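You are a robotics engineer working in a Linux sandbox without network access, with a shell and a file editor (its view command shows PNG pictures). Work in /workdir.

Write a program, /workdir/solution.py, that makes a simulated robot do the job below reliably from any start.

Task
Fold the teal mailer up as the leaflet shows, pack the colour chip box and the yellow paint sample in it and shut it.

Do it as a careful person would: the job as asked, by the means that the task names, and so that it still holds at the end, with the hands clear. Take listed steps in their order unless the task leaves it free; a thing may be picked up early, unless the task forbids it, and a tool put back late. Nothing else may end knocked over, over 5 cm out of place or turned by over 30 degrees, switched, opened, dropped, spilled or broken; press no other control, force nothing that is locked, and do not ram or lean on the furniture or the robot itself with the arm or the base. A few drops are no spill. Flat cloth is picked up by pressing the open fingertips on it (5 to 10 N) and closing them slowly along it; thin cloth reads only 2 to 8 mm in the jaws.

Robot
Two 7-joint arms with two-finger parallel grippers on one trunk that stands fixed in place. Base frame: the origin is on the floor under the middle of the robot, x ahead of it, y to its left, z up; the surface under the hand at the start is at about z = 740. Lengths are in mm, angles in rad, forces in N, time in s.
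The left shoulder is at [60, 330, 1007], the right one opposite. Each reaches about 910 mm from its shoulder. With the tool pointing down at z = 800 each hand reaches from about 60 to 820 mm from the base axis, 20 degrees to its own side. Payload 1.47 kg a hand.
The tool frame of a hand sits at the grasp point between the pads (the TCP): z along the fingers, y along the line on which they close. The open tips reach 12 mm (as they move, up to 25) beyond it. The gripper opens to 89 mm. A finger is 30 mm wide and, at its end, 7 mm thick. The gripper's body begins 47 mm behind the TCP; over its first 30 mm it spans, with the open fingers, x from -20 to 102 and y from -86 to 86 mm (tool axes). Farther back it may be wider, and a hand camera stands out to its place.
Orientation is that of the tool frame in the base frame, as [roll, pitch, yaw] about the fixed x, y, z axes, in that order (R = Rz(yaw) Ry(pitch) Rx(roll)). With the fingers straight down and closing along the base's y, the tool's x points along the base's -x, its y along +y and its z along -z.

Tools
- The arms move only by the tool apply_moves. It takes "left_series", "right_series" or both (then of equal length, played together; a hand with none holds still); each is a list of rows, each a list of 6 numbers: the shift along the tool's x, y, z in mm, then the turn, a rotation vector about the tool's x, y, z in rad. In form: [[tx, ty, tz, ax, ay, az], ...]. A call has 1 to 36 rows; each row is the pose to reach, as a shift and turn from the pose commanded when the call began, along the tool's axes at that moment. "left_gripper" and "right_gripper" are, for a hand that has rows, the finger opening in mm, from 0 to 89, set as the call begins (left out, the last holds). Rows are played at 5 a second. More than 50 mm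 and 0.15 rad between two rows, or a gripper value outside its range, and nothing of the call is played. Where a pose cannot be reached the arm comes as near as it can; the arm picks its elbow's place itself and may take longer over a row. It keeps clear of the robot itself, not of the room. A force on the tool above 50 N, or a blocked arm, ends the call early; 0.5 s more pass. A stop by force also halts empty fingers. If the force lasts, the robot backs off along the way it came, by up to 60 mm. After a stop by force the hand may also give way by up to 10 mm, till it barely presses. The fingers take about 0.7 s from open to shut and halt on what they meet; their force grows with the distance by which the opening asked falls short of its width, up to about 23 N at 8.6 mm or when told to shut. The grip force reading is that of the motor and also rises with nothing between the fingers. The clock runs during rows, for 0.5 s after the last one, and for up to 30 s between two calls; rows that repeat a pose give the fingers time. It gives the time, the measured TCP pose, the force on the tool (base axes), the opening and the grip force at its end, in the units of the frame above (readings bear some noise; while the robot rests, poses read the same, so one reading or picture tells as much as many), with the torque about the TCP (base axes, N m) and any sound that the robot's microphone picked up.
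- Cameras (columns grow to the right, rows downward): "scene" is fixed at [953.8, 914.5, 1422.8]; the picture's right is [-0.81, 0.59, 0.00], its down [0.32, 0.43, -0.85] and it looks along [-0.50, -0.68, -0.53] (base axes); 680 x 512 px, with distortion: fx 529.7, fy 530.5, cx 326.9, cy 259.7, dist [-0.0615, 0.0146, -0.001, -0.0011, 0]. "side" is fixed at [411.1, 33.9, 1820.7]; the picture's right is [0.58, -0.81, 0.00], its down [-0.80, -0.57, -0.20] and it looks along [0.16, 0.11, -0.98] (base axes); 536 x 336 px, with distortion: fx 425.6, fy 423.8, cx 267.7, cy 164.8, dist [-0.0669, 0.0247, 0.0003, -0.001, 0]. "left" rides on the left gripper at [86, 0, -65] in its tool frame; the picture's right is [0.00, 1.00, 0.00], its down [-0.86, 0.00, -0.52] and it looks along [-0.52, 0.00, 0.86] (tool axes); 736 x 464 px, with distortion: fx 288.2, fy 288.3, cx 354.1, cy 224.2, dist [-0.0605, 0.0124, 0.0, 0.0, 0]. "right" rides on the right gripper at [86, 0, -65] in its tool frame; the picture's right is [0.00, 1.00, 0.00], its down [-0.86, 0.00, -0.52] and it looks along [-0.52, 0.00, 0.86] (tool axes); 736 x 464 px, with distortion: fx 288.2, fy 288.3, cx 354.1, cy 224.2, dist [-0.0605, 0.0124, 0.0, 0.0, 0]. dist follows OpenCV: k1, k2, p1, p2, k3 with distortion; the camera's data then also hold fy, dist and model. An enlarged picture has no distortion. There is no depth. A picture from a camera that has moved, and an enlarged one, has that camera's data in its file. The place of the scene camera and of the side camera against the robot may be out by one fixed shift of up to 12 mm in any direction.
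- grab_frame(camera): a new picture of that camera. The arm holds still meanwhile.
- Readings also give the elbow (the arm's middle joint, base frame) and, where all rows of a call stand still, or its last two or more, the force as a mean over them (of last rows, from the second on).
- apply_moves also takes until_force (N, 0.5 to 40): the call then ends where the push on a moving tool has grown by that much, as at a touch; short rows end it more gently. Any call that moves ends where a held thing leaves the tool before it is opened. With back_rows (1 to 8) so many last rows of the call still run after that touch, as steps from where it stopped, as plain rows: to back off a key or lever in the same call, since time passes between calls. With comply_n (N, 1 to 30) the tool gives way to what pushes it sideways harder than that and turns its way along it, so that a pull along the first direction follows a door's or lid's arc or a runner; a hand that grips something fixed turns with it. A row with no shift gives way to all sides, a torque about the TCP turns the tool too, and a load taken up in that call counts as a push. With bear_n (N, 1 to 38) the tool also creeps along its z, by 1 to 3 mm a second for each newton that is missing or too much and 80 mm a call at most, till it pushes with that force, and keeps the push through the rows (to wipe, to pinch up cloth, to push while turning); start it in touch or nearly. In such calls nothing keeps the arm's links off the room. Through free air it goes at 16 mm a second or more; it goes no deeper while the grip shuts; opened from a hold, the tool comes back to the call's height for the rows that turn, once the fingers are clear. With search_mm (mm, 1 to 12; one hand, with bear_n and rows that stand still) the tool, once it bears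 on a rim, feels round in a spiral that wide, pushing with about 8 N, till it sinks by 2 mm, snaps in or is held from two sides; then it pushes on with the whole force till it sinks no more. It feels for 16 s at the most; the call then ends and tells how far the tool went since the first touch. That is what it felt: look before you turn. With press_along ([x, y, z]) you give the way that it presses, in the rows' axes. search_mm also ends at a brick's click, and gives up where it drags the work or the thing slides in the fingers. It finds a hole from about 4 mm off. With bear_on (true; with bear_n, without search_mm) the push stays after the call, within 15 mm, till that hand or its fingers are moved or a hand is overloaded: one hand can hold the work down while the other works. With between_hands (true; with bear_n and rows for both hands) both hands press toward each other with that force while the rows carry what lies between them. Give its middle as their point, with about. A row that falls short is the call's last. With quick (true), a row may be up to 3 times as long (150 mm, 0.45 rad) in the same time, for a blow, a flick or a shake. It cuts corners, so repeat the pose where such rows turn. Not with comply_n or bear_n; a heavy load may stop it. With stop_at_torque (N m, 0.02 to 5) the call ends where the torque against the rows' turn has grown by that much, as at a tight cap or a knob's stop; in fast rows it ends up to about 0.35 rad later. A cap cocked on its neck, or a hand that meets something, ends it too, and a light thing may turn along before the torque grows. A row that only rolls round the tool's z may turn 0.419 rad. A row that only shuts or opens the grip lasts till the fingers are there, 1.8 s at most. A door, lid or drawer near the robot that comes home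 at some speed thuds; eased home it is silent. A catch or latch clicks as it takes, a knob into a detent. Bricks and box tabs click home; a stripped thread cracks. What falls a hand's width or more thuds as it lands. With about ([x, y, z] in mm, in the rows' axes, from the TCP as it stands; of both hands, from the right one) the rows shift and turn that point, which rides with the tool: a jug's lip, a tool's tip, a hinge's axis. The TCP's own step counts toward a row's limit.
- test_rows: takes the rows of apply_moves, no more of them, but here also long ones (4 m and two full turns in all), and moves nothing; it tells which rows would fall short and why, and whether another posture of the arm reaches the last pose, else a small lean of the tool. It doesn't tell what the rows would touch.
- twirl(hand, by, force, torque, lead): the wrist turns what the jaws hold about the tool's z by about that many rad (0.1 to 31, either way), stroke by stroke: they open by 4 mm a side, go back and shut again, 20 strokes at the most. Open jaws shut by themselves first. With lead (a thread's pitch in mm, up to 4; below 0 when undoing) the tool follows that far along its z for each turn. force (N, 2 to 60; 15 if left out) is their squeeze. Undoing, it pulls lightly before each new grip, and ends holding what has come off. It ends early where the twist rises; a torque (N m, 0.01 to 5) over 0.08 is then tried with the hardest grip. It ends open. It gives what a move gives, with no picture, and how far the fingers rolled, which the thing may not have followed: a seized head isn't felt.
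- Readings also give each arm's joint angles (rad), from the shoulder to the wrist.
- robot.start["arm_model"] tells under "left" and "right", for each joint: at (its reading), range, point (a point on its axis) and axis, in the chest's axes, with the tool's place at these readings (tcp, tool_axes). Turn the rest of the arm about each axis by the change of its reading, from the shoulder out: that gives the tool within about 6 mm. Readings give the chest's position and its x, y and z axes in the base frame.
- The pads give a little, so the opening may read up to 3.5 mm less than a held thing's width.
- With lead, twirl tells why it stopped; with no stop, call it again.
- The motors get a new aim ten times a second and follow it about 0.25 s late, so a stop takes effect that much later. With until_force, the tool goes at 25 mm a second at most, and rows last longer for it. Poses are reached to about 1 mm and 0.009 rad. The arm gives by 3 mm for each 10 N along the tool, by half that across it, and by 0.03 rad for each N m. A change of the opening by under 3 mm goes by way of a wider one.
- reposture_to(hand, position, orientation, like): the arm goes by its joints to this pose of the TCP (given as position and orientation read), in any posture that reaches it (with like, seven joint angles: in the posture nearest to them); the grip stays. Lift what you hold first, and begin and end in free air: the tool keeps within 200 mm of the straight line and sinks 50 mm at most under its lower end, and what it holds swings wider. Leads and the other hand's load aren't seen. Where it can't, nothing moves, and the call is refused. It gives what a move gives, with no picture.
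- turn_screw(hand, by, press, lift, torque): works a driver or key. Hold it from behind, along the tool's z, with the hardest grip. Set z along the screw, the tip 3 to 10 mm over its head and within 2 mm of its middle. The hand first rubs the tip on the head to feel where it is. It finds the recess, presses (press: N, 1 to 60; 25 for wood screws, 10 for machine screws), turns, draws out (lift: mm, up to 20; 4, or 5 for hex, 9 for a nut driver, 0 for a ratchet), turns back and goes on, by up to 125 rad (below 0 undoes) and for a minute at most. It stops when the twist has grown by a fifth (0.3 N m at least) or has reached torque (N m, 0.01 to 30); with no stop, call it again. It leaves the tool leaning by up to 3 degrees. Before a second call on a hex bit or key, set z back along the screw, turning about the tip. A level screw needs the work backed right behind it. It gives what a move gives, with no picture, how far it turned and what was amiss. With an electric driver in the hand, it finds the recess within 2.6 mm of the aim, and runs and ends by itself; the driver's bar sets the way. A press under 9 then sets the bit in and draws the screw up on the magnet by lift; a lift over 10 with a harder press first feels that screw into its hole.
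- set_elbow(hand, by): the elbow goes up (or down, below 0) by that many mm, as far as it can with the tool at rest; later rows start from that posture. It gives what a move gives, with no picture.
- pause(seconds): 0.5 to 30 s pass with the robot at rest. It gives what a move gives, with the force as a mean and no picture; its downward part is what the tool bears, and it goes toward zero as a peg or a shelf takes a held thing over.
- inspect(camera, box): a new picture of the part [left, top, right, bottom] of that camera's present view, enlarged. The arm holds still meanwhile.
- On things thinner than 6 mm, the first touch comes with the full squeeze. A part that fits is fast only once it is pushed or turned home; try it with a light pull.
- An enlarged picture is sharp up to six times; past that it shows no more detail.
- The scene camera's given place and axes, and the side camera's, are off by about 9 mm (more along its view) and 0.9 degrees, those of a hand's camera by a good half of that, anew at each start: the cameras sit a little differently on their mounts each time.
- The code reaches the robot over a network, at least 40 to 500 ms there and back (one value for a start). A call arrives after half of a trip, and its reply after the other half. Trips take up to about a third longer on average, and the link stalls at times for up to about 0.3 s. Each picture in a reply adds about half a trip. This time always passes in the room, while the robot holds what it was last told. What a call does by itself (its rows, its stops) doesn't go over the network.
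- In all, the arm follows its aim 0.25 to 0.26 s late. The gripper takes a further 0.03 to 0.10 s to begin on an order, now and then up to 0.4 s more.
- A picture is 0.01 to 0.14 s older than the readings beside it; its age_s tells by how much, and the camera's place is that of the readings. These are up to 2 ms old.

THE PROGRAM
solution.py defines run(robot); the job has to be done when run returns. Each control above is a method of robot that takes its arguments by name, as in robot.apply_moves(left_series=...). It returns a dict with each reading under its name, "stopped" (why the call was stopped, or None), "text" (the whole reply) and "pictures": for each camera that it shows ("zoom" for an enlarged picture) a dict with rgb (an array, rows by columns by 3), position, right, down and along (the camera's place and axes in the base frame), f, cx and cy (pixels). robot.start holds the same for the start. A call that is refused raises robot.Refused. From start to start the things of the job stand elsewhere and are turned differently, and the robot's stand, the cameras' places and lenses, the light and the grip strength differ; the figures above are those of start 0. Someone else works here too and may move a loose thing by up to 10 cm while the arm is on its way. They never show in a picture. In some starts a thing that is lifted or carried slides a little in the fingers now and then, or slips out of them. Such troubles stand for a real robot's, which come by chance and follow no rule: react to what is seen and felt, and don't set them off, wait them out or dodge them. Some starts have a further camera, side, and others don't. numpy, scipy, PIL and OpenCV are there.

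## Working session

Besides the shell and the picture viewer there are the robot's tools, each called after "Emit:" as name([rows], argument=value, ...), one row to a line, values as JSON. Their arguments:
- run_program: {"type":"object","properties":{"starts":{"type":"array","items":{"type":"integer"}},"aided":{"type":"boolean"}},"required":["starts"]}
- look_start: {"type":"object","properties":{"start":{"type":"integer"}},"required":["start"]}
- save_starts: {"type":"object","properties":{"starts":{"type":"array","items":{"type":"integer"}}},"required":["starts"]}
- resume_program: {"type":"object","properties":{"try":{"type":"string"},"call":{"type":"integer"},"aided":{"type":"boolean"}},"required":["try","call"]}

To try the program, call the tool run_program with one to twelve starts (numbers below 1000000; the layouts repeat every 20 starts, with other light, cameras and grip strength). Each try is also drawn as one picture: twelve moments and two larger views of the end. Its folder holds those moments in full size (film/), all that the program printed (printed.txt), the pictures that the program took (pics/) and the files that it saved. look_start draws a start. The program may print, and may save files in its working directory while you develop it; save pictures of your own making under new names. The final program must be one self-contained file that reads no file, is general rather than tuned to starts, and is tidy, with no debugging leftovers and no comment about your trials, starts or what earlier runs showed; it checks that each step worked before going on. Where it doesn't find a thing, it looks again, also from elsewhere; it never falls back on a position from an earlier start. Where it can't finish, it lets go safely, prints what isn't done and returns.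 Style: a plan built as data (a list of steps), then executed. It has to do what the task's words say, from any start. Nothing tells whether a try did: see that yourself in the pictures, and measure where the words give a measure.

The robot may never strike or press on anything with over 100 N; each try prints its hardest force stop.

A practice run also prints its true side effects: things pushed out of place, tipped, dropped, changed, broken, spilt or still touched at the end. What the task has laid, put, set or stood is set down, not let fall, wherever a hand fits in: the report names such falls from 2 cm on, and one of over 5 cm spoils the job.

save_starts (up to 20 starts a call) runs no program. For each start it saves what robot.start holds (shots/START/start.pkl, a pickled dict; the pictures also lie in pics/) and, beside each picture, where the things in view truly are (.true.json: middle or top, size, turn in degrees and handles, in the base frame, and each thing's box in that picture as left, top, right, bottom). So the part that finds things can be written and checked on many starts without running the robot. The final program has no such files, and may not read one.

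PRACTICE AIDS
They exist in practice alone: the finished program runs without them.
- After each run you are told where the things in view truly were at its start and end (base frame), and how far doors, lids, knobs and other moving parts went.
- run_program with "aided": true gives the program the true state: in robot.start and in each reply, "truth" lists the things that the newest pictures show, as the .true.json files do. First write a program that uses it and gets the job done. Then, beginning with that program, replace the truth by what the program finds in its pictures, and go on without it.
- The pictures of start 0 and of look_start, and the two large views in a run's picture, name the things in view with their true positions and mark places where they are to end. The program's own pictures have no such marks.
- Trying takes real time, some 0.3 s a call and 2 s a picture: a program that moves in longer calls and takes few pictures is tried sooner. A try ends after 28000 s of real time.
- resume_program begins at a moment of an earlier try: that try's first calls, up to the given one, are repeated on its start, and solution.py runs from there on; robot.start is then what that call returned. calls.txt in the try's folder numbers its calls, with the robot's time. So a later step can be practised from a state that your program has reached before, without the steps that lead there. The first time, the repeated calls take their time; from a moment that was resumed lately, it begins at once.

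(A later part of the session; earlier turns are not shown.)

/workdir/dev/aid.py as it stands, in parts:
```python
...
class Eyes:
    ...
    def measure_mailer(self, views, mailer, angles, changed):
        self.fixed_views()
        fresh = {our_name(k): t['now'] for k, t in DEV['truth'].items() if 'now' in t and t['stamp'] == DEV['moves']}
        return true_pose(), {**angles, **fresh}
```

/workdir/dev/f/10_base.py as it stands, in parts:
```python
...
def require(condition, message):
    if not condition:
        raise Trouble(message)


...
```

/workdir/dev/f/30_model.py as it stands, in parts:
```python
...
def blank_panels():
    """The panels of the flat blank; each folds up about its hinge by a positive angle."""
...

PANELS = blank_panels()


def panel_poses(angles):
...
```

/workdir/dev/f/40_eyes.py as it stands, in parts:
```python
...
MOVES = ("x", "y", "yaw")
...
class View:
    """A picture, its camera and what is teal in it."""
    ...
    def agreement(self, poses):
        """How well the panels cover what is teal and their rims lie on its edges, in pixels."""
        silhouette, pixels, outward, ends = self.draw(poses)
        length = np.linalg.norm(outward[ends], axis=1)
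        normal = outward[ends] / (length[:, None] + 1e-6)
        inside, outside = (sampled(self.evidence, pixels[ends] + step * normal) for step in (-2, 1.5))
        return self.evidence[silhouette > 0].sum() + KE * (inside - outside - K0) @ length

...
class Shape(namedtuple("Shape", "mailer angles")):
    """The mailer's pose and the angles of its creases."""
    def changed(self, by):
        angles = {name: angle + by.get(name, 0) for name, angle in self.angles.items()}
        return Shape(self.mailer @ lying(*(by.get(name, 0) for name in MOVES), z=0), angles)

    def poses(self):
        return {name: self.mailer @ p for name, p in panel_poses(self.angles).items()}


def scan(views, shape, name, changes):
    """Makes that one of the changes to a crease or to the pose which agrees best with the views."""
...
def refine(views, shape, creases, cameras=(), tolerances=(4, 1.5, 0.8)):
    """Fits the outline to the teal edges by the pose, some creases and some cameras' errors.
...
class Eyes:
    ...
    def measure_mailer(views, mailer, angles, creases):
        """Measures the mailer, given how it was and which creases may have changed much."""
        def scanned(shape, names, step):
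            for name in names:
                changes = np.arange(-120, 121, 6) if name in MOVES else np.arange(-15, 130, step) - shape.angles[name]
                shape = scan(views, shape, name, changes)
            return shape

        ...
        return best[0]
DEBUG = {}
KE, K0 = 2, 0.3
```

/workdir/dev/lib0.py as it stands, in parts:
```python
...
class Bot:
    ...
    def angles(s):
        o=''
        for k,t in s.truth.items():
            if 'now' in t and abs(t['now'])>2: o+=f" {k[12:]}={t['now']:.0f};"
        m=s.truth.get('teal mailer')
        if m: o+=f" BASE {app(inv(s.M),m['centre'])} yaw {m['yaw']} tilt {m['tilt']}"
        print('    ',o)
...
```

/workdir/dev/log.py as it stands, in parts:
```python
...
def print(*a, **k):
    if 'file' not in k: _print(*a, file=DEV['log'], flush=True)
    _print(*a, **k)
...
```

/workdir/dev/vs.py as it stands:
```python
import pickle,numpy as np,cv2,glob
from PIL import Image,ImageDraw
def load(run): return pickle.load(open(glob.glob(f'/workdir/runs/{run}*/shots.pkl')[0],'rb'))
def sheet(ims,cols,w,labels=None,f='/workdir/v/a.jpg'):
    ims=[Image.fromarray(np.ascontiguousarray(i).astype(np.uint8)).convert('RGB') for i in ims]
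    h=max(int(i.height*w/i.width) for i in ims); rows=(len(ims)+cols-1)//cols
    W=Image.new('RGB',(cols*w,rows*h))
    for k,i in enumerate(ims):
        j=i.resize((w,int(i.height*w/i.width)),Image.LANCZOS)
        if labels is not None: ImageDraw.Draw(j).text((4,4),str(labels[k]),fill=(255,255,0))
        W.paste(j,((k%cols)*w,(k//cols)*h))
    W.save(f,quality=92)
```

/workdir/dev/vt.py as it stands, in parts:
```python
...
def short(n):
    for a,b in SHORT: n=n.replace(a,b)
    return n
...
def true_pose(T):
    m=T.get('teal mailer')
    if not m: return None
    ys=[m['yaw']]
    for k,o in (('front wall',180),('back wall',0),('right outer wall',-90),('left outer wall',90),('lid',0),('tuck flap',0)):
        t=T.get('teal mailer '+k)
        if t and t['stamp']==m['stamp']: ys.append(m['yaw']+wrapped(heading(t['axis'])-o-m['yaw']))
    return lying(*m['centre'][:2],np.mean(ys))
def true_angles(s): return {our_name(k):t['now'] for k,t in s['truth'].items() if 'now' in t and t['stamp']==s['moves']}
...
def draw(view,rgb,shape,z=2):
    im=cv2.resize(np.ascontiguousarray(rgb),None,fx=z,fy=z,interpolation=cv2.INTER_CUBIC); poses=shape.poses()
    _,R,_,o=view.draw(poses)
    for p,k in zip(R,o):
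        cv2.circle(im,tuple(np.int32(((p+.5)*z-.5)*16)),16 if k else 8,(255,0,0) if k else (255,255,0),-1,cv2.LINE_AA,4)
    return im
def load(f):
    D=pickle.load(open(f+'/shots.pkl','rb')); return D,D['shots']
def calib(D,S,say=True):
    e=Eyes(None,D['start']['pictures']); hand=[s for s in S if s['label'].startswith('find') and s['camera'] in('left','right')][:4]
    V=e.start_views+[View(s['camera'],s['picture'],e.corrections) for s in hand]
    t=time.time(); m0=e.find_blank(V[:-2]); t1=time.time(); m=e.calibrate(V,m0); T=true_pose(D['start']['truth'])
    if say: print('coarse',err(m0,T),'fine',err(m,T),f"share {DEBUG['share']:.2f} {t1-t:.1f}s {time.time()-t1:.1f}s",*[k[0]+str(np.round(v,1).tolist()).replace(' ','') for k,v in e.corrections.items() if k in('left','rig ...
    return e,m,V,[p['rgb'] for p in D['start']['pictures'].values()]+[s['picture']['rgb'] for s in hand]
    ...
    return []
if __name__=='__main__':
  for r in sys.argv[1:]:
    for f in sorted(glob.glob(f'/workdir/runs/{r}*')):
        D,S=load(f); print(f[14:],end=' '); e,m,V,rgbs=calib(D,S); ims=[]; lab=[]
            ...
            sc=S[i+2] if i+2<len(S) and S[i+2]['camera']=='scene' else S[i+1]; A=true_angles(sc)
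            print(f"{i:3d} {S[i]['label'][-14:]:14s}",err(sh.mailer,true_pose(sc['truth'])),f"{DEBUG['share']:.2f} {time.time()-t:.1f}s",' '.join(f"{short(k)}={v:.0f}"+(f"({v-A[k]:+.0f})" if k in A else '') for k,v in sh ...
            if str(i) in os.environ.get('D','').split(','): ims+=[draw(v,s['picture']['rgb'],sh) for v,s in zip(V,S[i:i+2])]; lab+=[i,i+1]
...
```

View /workdir/v/a.jpg

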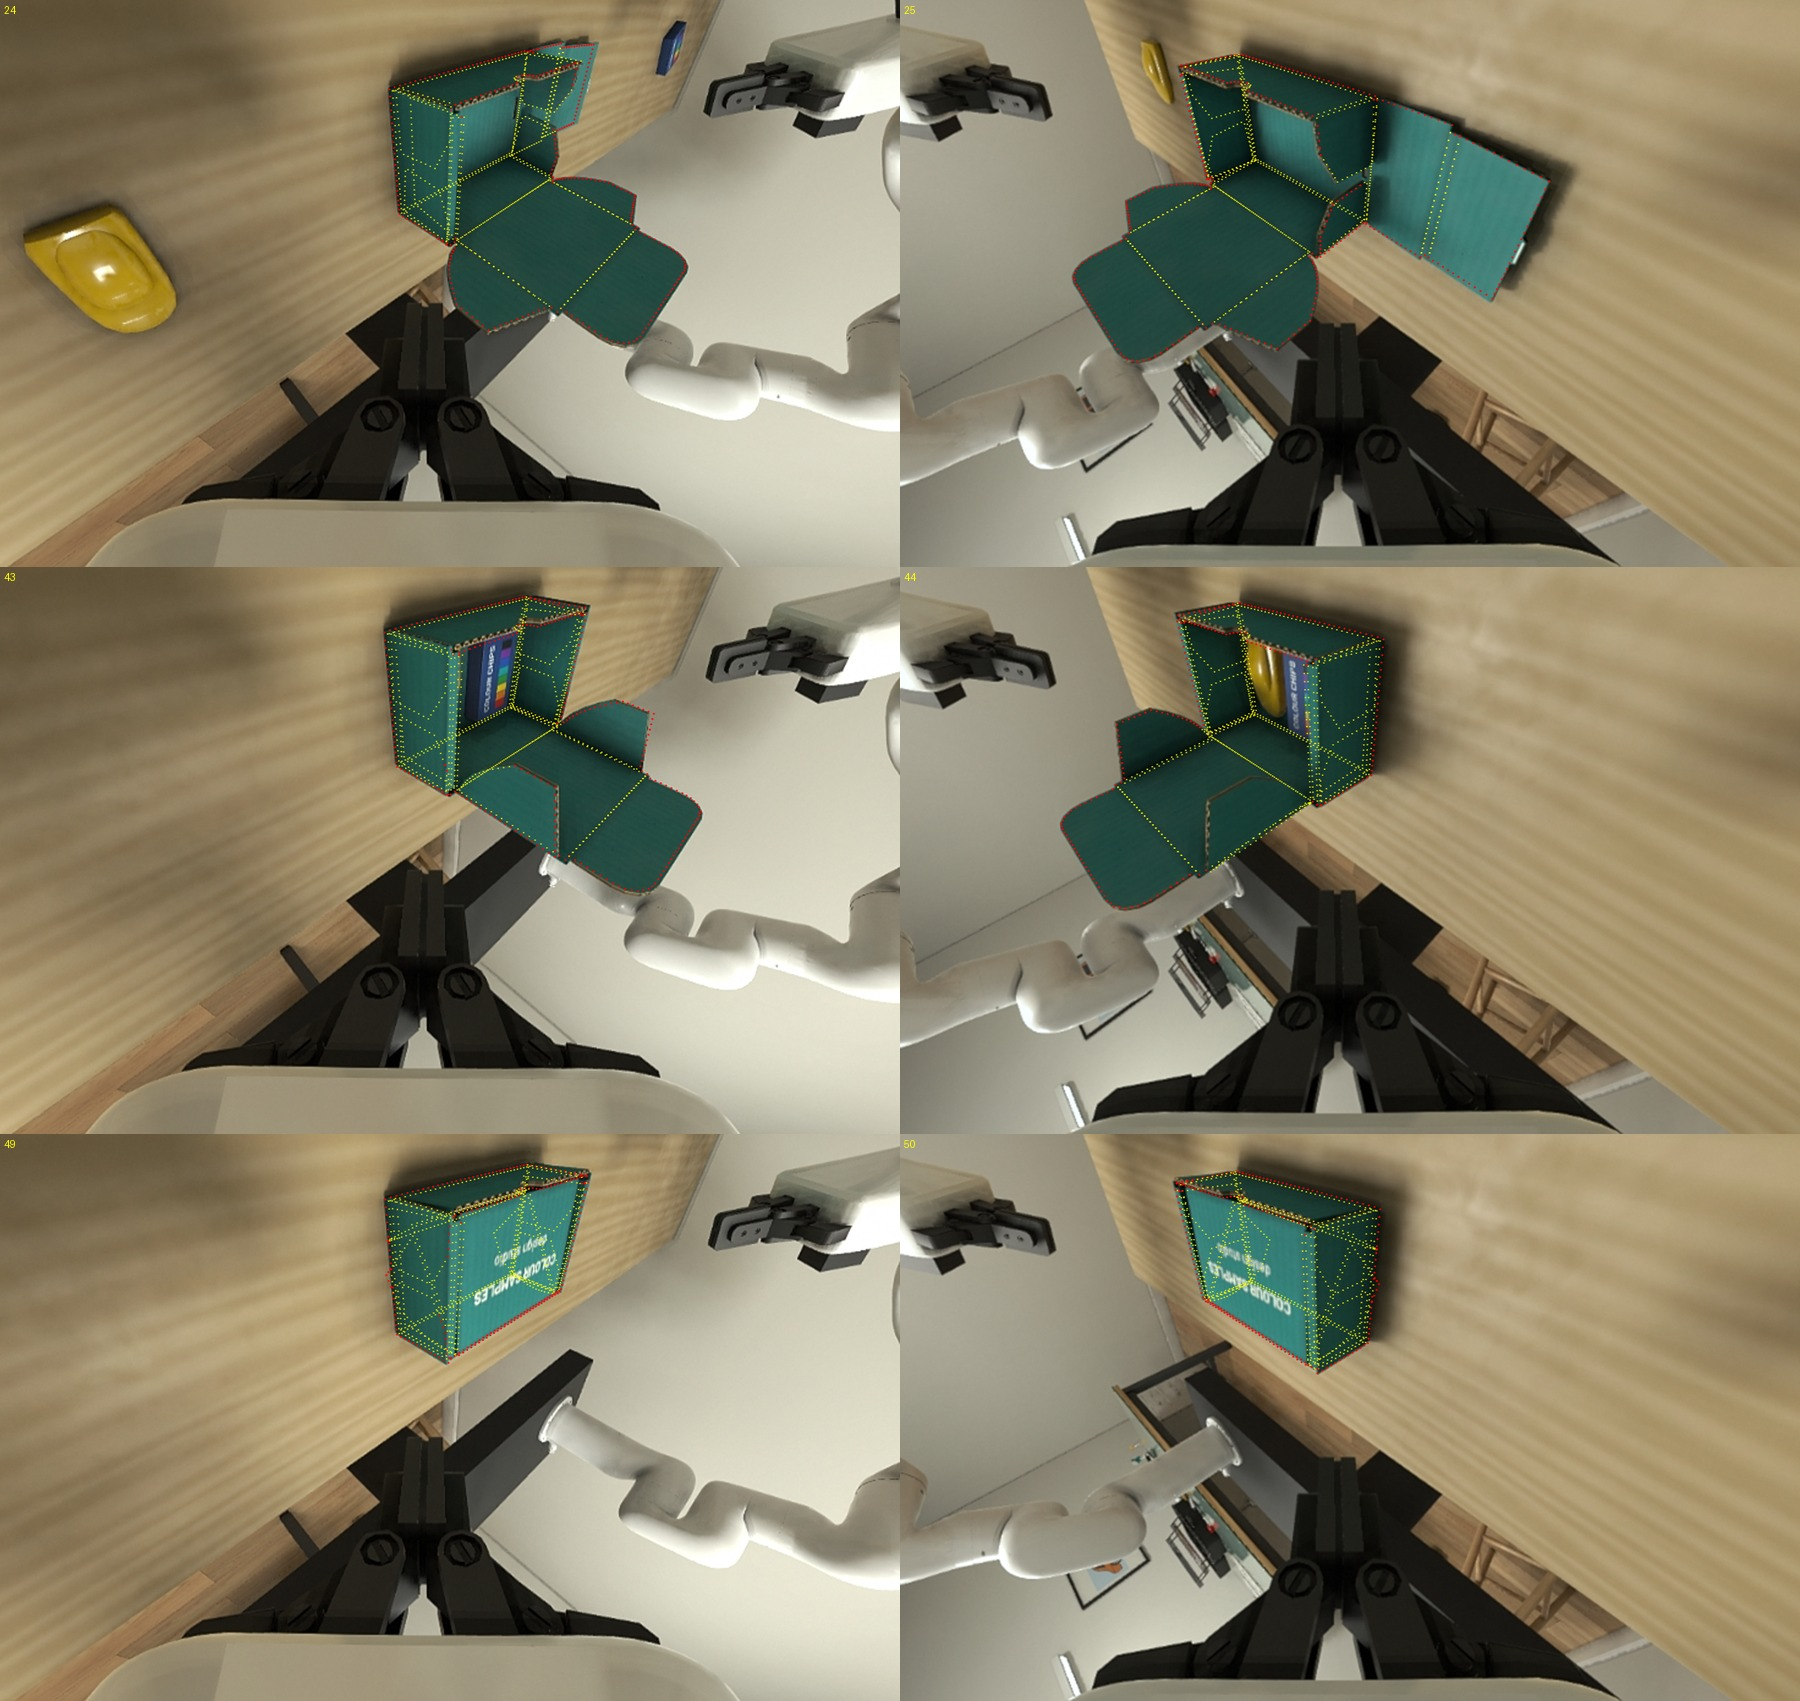

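```bash
cd /workdir; cat > /tmp/e1.py <<'E'
import sys; sys.argv=['x']
exec(open('/workdir/dev/vt.py').read().split("if __name__")[0])
ims=[]
for run,idx,name in (('049_start12',43,'right wing'),('049_start4',40,'left wing'),('049_start4',19,'left front ear')):
    D,S=load('/workdir/runs/'+run); e,m,V,_=calib(D,S,False)
    V=[View(s['camera'],s['picture'],e.corrections) for s in S[idx:idx+2]]
    sh=Shape(S[idx]['mailer'],S[idx]['angles']); print(run,idx,{short(k):round(v) for k,v in sh.angles.items()})
    for v in V:
        print([ (a,int(v.agreement(sh.changed({name:a-sh.angles[name]}).poses())-v.agreement(sh.poses()))) for a in range(-10,120,10)])
    for v,s in zip(V,S[idx:idx+2]):
        im=draw(v,s['picture']['rgb'],sh,3); x0=280 if v.camera=='left' else 100
        ims.append(im[0:900,x0*3:x0*3+1000]); ev=np.uint8(np.clip(v.scores['teal']*800+60,0,255)); ims.append(cv2.resize(np.dstack([ev]*3),None,fx=3,fy=3)[0:900,x0*3:x0*3+1000])
sheet(ims,4,490)
E
python3 /tmp/e1.py
```

```text
049_start12 43 {'floor': 0, 'FW': 89, 'BW': 86, 'lid': 0, 'tuck': 0, 'Lfe': 89, 'Lbe': 89, 'Lh1': 90, 'Lh2': 89, 'Lh3': 90, 'Lwing': 90, 'Rfe': 89, 'Rbe': 89, 'Rh1': 90, 'Rh2': 84, 'Rh3': 95, 'Rwing': 93}
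[(-10, -1515), (0, -1138), (10, -752), (20, -435), (30, -192), (40, 36), (50, 186), (60, 368), (70, 422), (80, 320), (90, 66), (100, -198), (110, -538)]
[(-10, -2519), (0, -2272), (10, -1915), (20, -1460), (30, -954), (40, -369), (50, 44), (60, -176), (70, -165), (80, -143), (90, -63), (100, 1), (110, -68)]
049_start4 40 {'floor': 0, 'FW': 89, 'BW': 86, 'lid': 0, 'tuck': 0, 'Lfe': 89, 'Lbe': 89, 'Lh1': 90, 'Lh2': 90, 'Lh3': 89, 'Lwing': 93, 'Rfe': 89, 'Rbe': 89, 'Rh1': 90, 'Rh2': 88, 'Rh3': 92, 'Rwing': 0}
[(-10, -2367), (0, -2104), (10, -1772), (20, -1325), (30, -798), (40, -225), (50, 88), (60, -103), (70, -69), (80, -49), (90, -6), (100, 27), (110, 0)]
[(-10, -1471), (0, -1087), (10, -665), (20, -365), (30, -146), (40, 24), (50, 185), (60, 318), (70, 389), (80, 347), (90, 113), (100, -238), (110, -614)]
049_start4 19 {'floor': 0, 'FW': 81, 'BW': 76, 'lid': 0, 'tuck': 0, 'Lfe': 88, 'Lbe': 88, 'Lh1': 0, 'Lh2': 0, 'Lh3': 0, 'Lwing': 1, 'Rfe': 85, 'Rbe': 85, 'Rh1': 0, 'Rh2': 0, 'Rh3': 0, 'Rwing': 0}
[(-10, -73), (0, -77), (10, -117), (20, -106), (30, -90), (40, -105), (50, -105), (60, -97), (70, -96), (80, -93), (90, -27), (100, -27), (110, -80)]
[(-10, -211), (0, -20), (10, -20), (20, -78), (30, -130), (40, -172), (50, -185), (60, -155), (70, -101), (80, -27), (90, -1), (100, -5), (110, -39)]
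```

View /workdir/v/a.jpg

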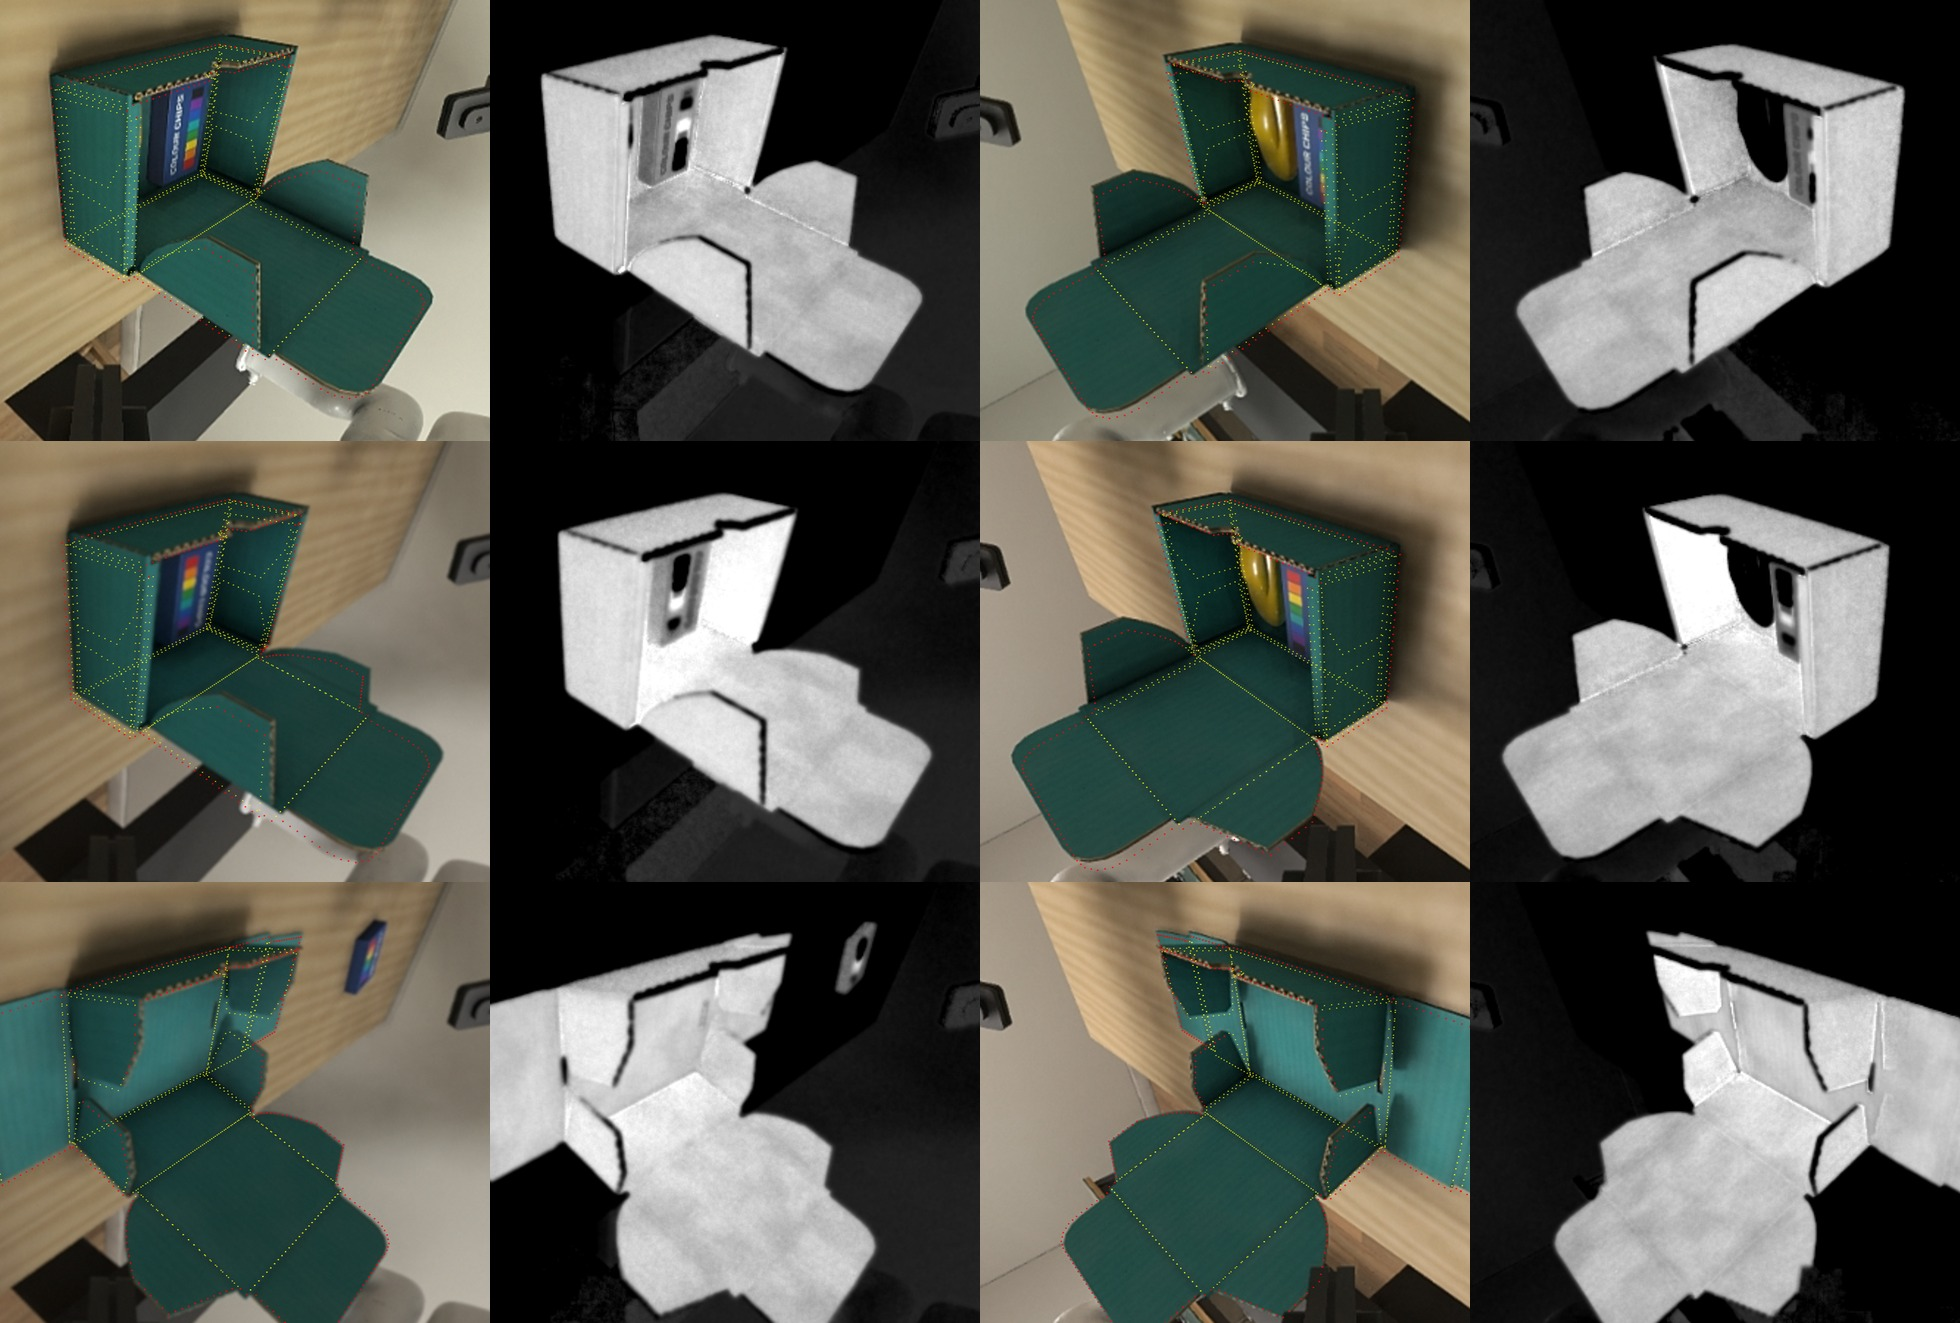

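```bash
cd /workdir; python3 - <<'E'
p='dev/f/40_eyes.py'; s=open(p).read()
a=s.index("        def scanned(shape, names, step):"); b=s.index("DEBUG = {}")
s=s[:a]+'''        def scanned(shape, names):
            for name in names:
                values = np.arange(-120, 121, 6) if name in MOVES else np.arange(-10, 106, 4) - shape.angles[name]
                shape = scan(views, shape, name, values)
            return shape

        shape, share = refine(views, Shape(mailer, angles), CREASES, tolerances=(8, 4, 1.5))
        shape, share = refine(views, scanned(shape, creases * 2), CREASES)
        DEBUG.update(share0=share)
        if share < 0.5:
            shape = scanned(Shape(mailer, angles), [*MOVES, *creases, "front wall", "back wall", "lid"] * 3)
            shape, share = refine(views, shape, CREASES, tolerances=(8, 4, 1.5))
            shape, share = refine(views, scanned(shape, CREASES), CREASES)
        DEBUG.update(share=share)
        require(share > 0.4, "the mailer is not to be seen")
        return shape
'''+s[b:]
open(p,'w').write(s)
p='dev/f/30_model.py'; s=open(p).read()
s=s.replace("PANELS = blank_panels()\n","PANELS = blank_panels()\nCREASES = list(PANELS)[1:]     # each is named after the panel that it carries\n")
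open(p,'w').write(s)
E
sed -i "s/if (k in A and abs(v-A\[k\])>3.5) or k in creases_of/if (k in A and abs(v-A[k])>3.5) or k in ('back wall','lid') or k in creases_of/" dev/vt.py
(python3 dev/vt.py 049_start12 049_start4 049_start0 > /tmp/a1.txt &  python3 dev/vt.py 049_start5 049_start6 049_start11 > /tmp/a2.txt; wait); cat /tmp/a1.txt /tmp/a2.txt | cut -c1-170
```

```text
049_start12 coarse ( 0.9, 0.4, 1.0) fine (-2.1,-0.2,-0.1) share 0.86 1.1s 6.0s l[3.3,7.9,-10.7,0.1,-0.3,0.1] r[-2.5,-0.2,-8.5,0.3,0.4,-0.1]
  4  and the goods (-2.4,-0.2,-0.1) 0.81 1.0s BW=-1(-1) lid=2(+2)
  9 out of the way (-2.3,-0.0,-0.1) 0.81 1.0s BW=-1(-1) lid=2(+2)
 12 the front wall (-0.2, 2.3, 0.2) 0.72 1.8s FW=80(-2) BW=-2 lid=3 Lh1=-3(-4)
 15  the back wall (-0.1, 2.1,-0.2) 0.80 1.7s BW=85 lid=0 Lh1=-4(-4)
 18 the right ears ( 0.3, 1.0,-0.1) 0.83 2.5s BW=74 lid=0 Lh1=-3(-4) Rfe=81(-4) Rbe=83(-1) Rh2=4(+4)
 21  the left ears (-0.3, 1.0,-0.2) 0.82 2.7s BW=75 lid=-0 Lfe=85(-1) Lbe=84(+1) Lh1=-3(-4) Lh2=4(+4) Rfe=81(-4) Rh2=3(+4)
 24 left side wall (-0.5, 1.2, 0.1) 0.81 3.1s BW=83 lid=2 Lh1=91(+2) Lh2=98(+9) Lh3=90(+0)
 27 ight side wall (-1.1, 1.7,-0.1) 0.79 2.9s BW=84 lid=2 Lbe=78(-12) Rh1=91(+2) Rh2=98(+14) Rh3=90(-5)
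 32 w paint sample (-1.2, 1.8,-0.1) 0.77 1.1s BW=84 lid=2 Lbe=77(-12)
 37 olour chip box (-1.3, 1.8,-0.1) 0.78 1.1s BW=84 lid=2 Lbe=77(-12)
 40 id's left wing (-1.1, 2.0,-0.4) 0.77 1.6s FW=94 BW=86 lid=-0 Lbe=82(-7) Lwing=91(+1)
 43 d's right wing (-1.1, 1.7, 0.2) 0.78 1.6s FW=94 BW=87 lid=-1 Lbe=79(-10) Rwing=89(-0)
 46  the tuck flap (-1.2, 1.7,-0.2) 0.76 1.7s BW=88 lid=-10 tuck=52 Lbe=81(-8)
 49 shut the lid   (-1.2, 1.6,-0.0) 0.77 1.7s BW=93 lid=83(-8)
049_start4 coarse (-1.7,-3.2, 0.1) fine ( 0.3,-0.8, 0.1) share 0.86 1.2s 6.4s l[-0.8,-4.3,-8.1,-0.6,0.3,-0.5] r[3.9,0.6,-6.3,0.3,0.6,0.2]
  4  and the goods ( 0.1,-0.7, 0.1) 0.82 1.3s BW=1(+1) lid=-1(-1)
  7 the front wall ( 0.9, 2.3,-0.1) 0.78 2.0s FW=79(-2) BW=-2 lid=3 tuck=4 Rh3=4(+4)
 10  the back wall ( 0.8, 1.1, 0.4) 0.75 2.1s BW=86 lid=0
 13 the right ears ( 1.3, 2.0, 0.1) 0.81 3.0s BW=74 lid=-0 tuck=4 Rfe=86(+1) Rbe=87(+2) Rh2=3(+4)
 16  the left ears ( 1.1, 1.9,-0.0) 0.77 3.1s BW=77 lid=1 tuck=4 Lfe=89(+1) Lbe=67(+2) Rh1=-4(-4) Rh2=4(+4)
 19  the left ears ( 1.2, 1.5,-0.0) 0.73 2.4s BW=74 lid=0 Lfe=86(-3) Lbe=92(+3) Rh1=-5(-5) Rh2=5(+5) Rh3=5(+5)
 22 left side wall ( 0.3, 1.9, 0.8) 0.74 3.5s BW=85 lid=2 Lh1=89(-0) Lh2=97(+6) Lh3=89(-0) Rbe=88(+4)
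 25 ight side wall ( 2.8, 1.4, 0.3) 0.68 3.4s BW=86 lid=1 Lbe=85(-4) Rbe=79(-11) Rh1=88(-1) Rh2=98(+10) Rh3=90(-2)
 32 w paint sample ( 1.8, 1.3, 0.3) 0.66 1.2s BW=85 lid=2 Lbe=84(-6) Rbe=80(-9)
 37 olour chip box ( 2.7, 1.3, 0.4) 0.66 1.1s BW=85 lid=2 Lbe=85(-4) Rbe=79(-11)
 40 id's left wing ( 2.6, 2.0,-0.0) 0.61 1.7s FW=94 BW=88 lid=-1 Lwing=94(+4) Rbe=81(-8)
 43 d's right wing ( 2.6, 1.9, 0.4) 0.65 1.7s BW=91 lid=-4 Rbe=84(-6) Rwing=86(-1)
 46  the tuck flap ( 1.9, 2.2,-0.1) 0.65 1.7s FW=85 BW=88 lid=-8 tuck=50 Lwing=96(+6) Rbe=82(-8)
 49 shut the lid   ( 3.2, 1.4, 0.4) 0.65 1.8s BW=93 lid=83 Lh1=97(+7) Rbe=84(-5)
049_start0 coarse (-0.2, 2.2, 2.0) fine (-0.7, 0.2, 0.2) share 0.90 1.2s 5.6s l[-0.7,-1.8,1.2,0.2,0.3,-0.2] r[1.0,-1.7,0.5,0.2,-0.2,0.4]
  4  and the goods (-0.6, 0.0, 0.1) 0.83 1.4s BW=-0 lid=-3(-3) Lwing=4(+4)
  9 out of the way (-0.7, 0.1, 0.1) 0.82 1.4s BW=-0 lid=-2(-2)
 14 out of the way (-0.5, 0.1, 0.1) 0.82 1.0s BW=-0 lid=-3(-3) Lwing=4(+4)
 17 the front wall ( 0.0, 1.1, 0.0) 0.76 1.6s FW=81(-2) BW=-1 lid=2
 20  the back wall ( 0.4, 1.6, 0.4) 0.74 1.7s BW=86 lid=-0
 23 the right ears ( 0.3, 2.2, 0.3) 0.75 2.3s BW=76 lid=0 tuck=4 Rfe=88(+1) Rbe=85(+2)
 26  the left ears ( 0.1, 1.5, 0.3) 0.74 2.2s BW=75 lid=0 tuck=4 Lfe=87(+0) Lbe=87(+3)
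 29 left side wall (-0.8, 1.9, 0.5) 0.74 3.2s BW=84 lid=3 Lh1=89(-0) Lh2=98(+14) Lh3=90(-7) Rbe=86(+4) Rh1=3(-4) Rh2=5(+4)
 32 ight side wall (-0.6, 1.3, 0.4) 0.71 3.1s BW=84 lid=2(+2) Lbe=79(-10) Lh1=83(-6) Lh2=75(-8) Rfe=88(+24) Rbe=83 Rh1=-1 Rh2=26(+25) Rh3=-15(-16)
 35 ight side wall ( 1.0, 1.9, 1.0) 0.67 3.0s BW=84 lid=2 Rfe=93(-9) Rh1=2(-0) Rh2=93(-44) Rh3=88(+49)
 38 ight side wall ( 2.0, 1.8, 0.9) 0.69 2.7s BW=84 lid=2 Rfe=94(-8) Rh1=0(-2) Rh2=92(-44) Rh3=90(+48)
 41 ight side wall ( 1.0, 2.3, 0.8) 0.69 2.8s BW=84 lid=2 Rfe=94(-7) Rh1=-0(-2) Rh2=94(-42) Rh3=89(+46)
049_start5 coarse (-1.9, 4.1,-0.9) fine (-1.3, 0.2,-0.0) share 0.90 1.2s 6.0s l[-2.4,-1.9,-8.9,-0.7,-0.1,0.1] r[1.6,1.4,-12.6,0.1,0.2,0.4]
  4  and the goods (-0.0, 0.2, 0.1) 0.82 1.0s BW=1(+1) lid=-2(-2)
  9 out of the way (-0.2, 0.1, 0.1) 0.82 0.9s BW=1(+1) lid=-1(-1)
 12 the front wall ( 0.2, 2.1, 0.0) 0.78 1.6s FW=83(-2) BW=-1 lid=1 tuck=5
 15  the back wall (-0.1, 1.8,-0.0) 0.80 1.7s BW=86 lid=1
 18 the right ears ( 0.5, 2.0, 0.1) 0.79 2.3s BW=74 lid=0 Rfe=82(-2) Rbe=87(+1)
 21  the left ears (-0.4, 1.6,-0.2) 0.76 2.7s BW=75 lid=2 tuck=4 Lfe=92(+4) Lbe=86(+2)
 24 left side wall (-0.1, 2.5, 0.3) 0.74 3.0s BW=85 lid=2 Lh1=89(-1) Lh2=97(+10) Lh3=89(-3)
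 27 ight side wall ( 1.2, 2.7, 0.4) 0.70 3.0s BW=85 lid=2 Rbe=78(-11) Rh1=90(+0) Rh2=98(+6) Rh3=90(+3)
 32 w paint sample ( 1.4, 2.8, 0.4) 0.67 1.2s BW=85 lid=2 Rbe=77(-12)
 37 olour chip box ( 1.8, 2.7, 0.1) 0.67 1.2s BW=85 lid=2 Rbe=77(-12)
 40 id's left wing ( 0.9, 1.9, 0.1) 0.65 1.8s FW=94 BW=87 lid=0 Lwing=90(+2) Rbe=79(-10)
 43 d's right wing ( 1.6, 2.5, 0.0) 0.67 1.7s FW=94 BW=89 lid=-4 Rbe=81(-9) Rwing=87(-1)
 46  the tuck flap ( 1.4, 2.8,-0.0) 0.64 1.7s BW=90 lid=-12 tuck=53 Rbe=82(-8)
 49 shut the lid   (-2.7, 1.8, 0.5) 0.67 2.2s FW=84 BW=93 lid=83 Rh1=93(+4)
049_start6 coarse ( 9.8,-5.2, 0.8) fine (-0.3, 0.2,-0.1) share 0.86 1.3s 6.1s l[-1.8,-4.1,-13.5,-0.2,0.0,-0.0] r[-1.9,2.0,-1.3,-0.5,-0.2,0.4]
  4  and the goods ( 0.2,-0.5, 0.2) 0.79 1.4s BW=-1(-1) lid=-1(-1)
  9 out of the way ( 0.2,-0.5, 0.3) 0.80 1.3s BW=-1(-1) lid=-1(-1)
 12 the front wall ( 0.6,-1.3,-0.2) 0.80 2.1s FW=1(-0) BW=-1(-1) lid=-1(-1) Lbe=4(+4)
 15 the front wall ( 0.6,-1.1, 0.2) 0.81 2.0s FW=-0(-0) BW=-1(-1) lid=-1(-1)
 18 the front wall ( 1.2, 2.7, 0.2) 0.72 2.0s FW=81(-2) BW=-1 lid=1
 21  the back wall (-0.2, 2.9, 0.1) 0.75 2.1s BW=86 lid=-0
 24 the right ears (-0.3, 2.4, 0.1) 0.76 2.5s BW=73 lid=1 Rfe=82(-3) Rbe=82(-0) Rh2=4(+4)
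 27  the left ears (-0.6, 2.7, 0.2) 0.74 2.5s BW=76 lid=1 Lfe=85(-0) Lbe=86(+2) Lh1=-3(-4) Lh2=4(+4) Rh1=-4(-4) Rh2=4(+4)
 30 left side wall (-1.3, 2.3,-0.1) 0.75 3.3s BW=84 lid=2 Lh1=89(-0) Lh2=98(+13) Lh3=90(-4)
 33 ight side wall ( 0.4, 1.9, 0.2) 0.73 3.8s BW=84 lid=2 Rh1=92(+2) Rh2=44(-37) Rh3=102(+5)
 38 w paint sample (-0.1, 1.9, 0.0) 0.75 1.0s BW=84 lid=3 Rbe=81(-9) Rh1=85(-4) Rh2=75(-7)
 43 olour chip box (-0.0, 1.9, 0.0) 0.78 1.2s BW=84 lid=2 Rbe=77(-13)
 46 id's left wing ( 0.0, 1.8,-0.1) 0.75 1.7s FW=94 BW=86 lid=-0 Lwing=92(+1)
 49 d's right wing ( 0.7, 2.0,-0.0) 0.75 1.9s BW=88 lid=-3 Rwing=86(-1)
 52  the tuck flap (-0.0, 1.9, 0.1) 0.75 1.7s BW=86 lid=-7 tuck=52
 55 shut the lid   (-0.0, 1.9,-0.1) 0.71 1.9s FW=85 BW=93 lid=84
049_start11 coarse ( 0.8,-8.0,-0.3) fine ( 0.6,-1.4, 0.2) share 0.84 1.4s 5.1s l[-4.3,0.5,-1.3,-0.3,0.0,-0.5] r[3.2,-3.9,4.4,0.0,0.1,-0.2]
  4  and the goods ( 0.3,-1.3, 0.2) 0.82 0.9s BW=0(+0) lid=-1(-1)
  9 out of the way ( 0.3,-1.4, 0.2) 0.80 0.9s BW=0(+0) lid=-1(-1)
```

```bash
cd /workdir; cat > /tmp/e1.py <<'E'
import sys; sys.argv=['x']
exec(open('/workdir/dev/vt.py').read().split("if __name__")[0])
ims=[]
for run,idx in (('049_start0',29),('049_start12',49)):
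    D,S=load('/workdir/runs/'+run); e,m,V,_=calib(D,S,False)
    V=[View(s['camera'],s['picture'],e.corrections) for s in S[idx:idx+2]]
    sh=e.measure_mailer(V,S[idx]['mailer'],S[idx]['angles'],[])
    A={**sh.angles,**true_angles(S[idx+2])}; print({short(k):round(v) for k,v in true_angles(S[idx+2]).items()})
    sh=Shape(true_pose(S[idx+2]['truth']),A)
    for v,s in zip(V,S[idx:idx+2]):
        im=draw(v,s['picture']['rgb'],sh,5); x0=300 if v.camera=='left' else 210
        ims.append(im[100:1100,x0*5:x0*5+1000])
sheet(ims,2,900)
E
python3 /tmp/e1.py
```

```text
{'Lh3': 96, 'Lh2': 83, 'Lh1': 90, 'Lbe': 89, 'Lfe': 89, 'Lwing': 1, 'Rbe': 82, 'Rfe': 86, 'Rwing': 0, 'Rh1': 7, 'Rh2': 0, 'Rh3': 0}
{'Rbe': 90, 'Rh3': 95, 'Rh2': 84, 'Rwing': 89, 'Lwing': 90, 'Rh1': 90, 'lid': 91, 'Lbe': 90, 'Rfe': 89, 'Lh3': 91, 'Lh1': 90, 'Lh2': 89, 'Lfe': 89}
```

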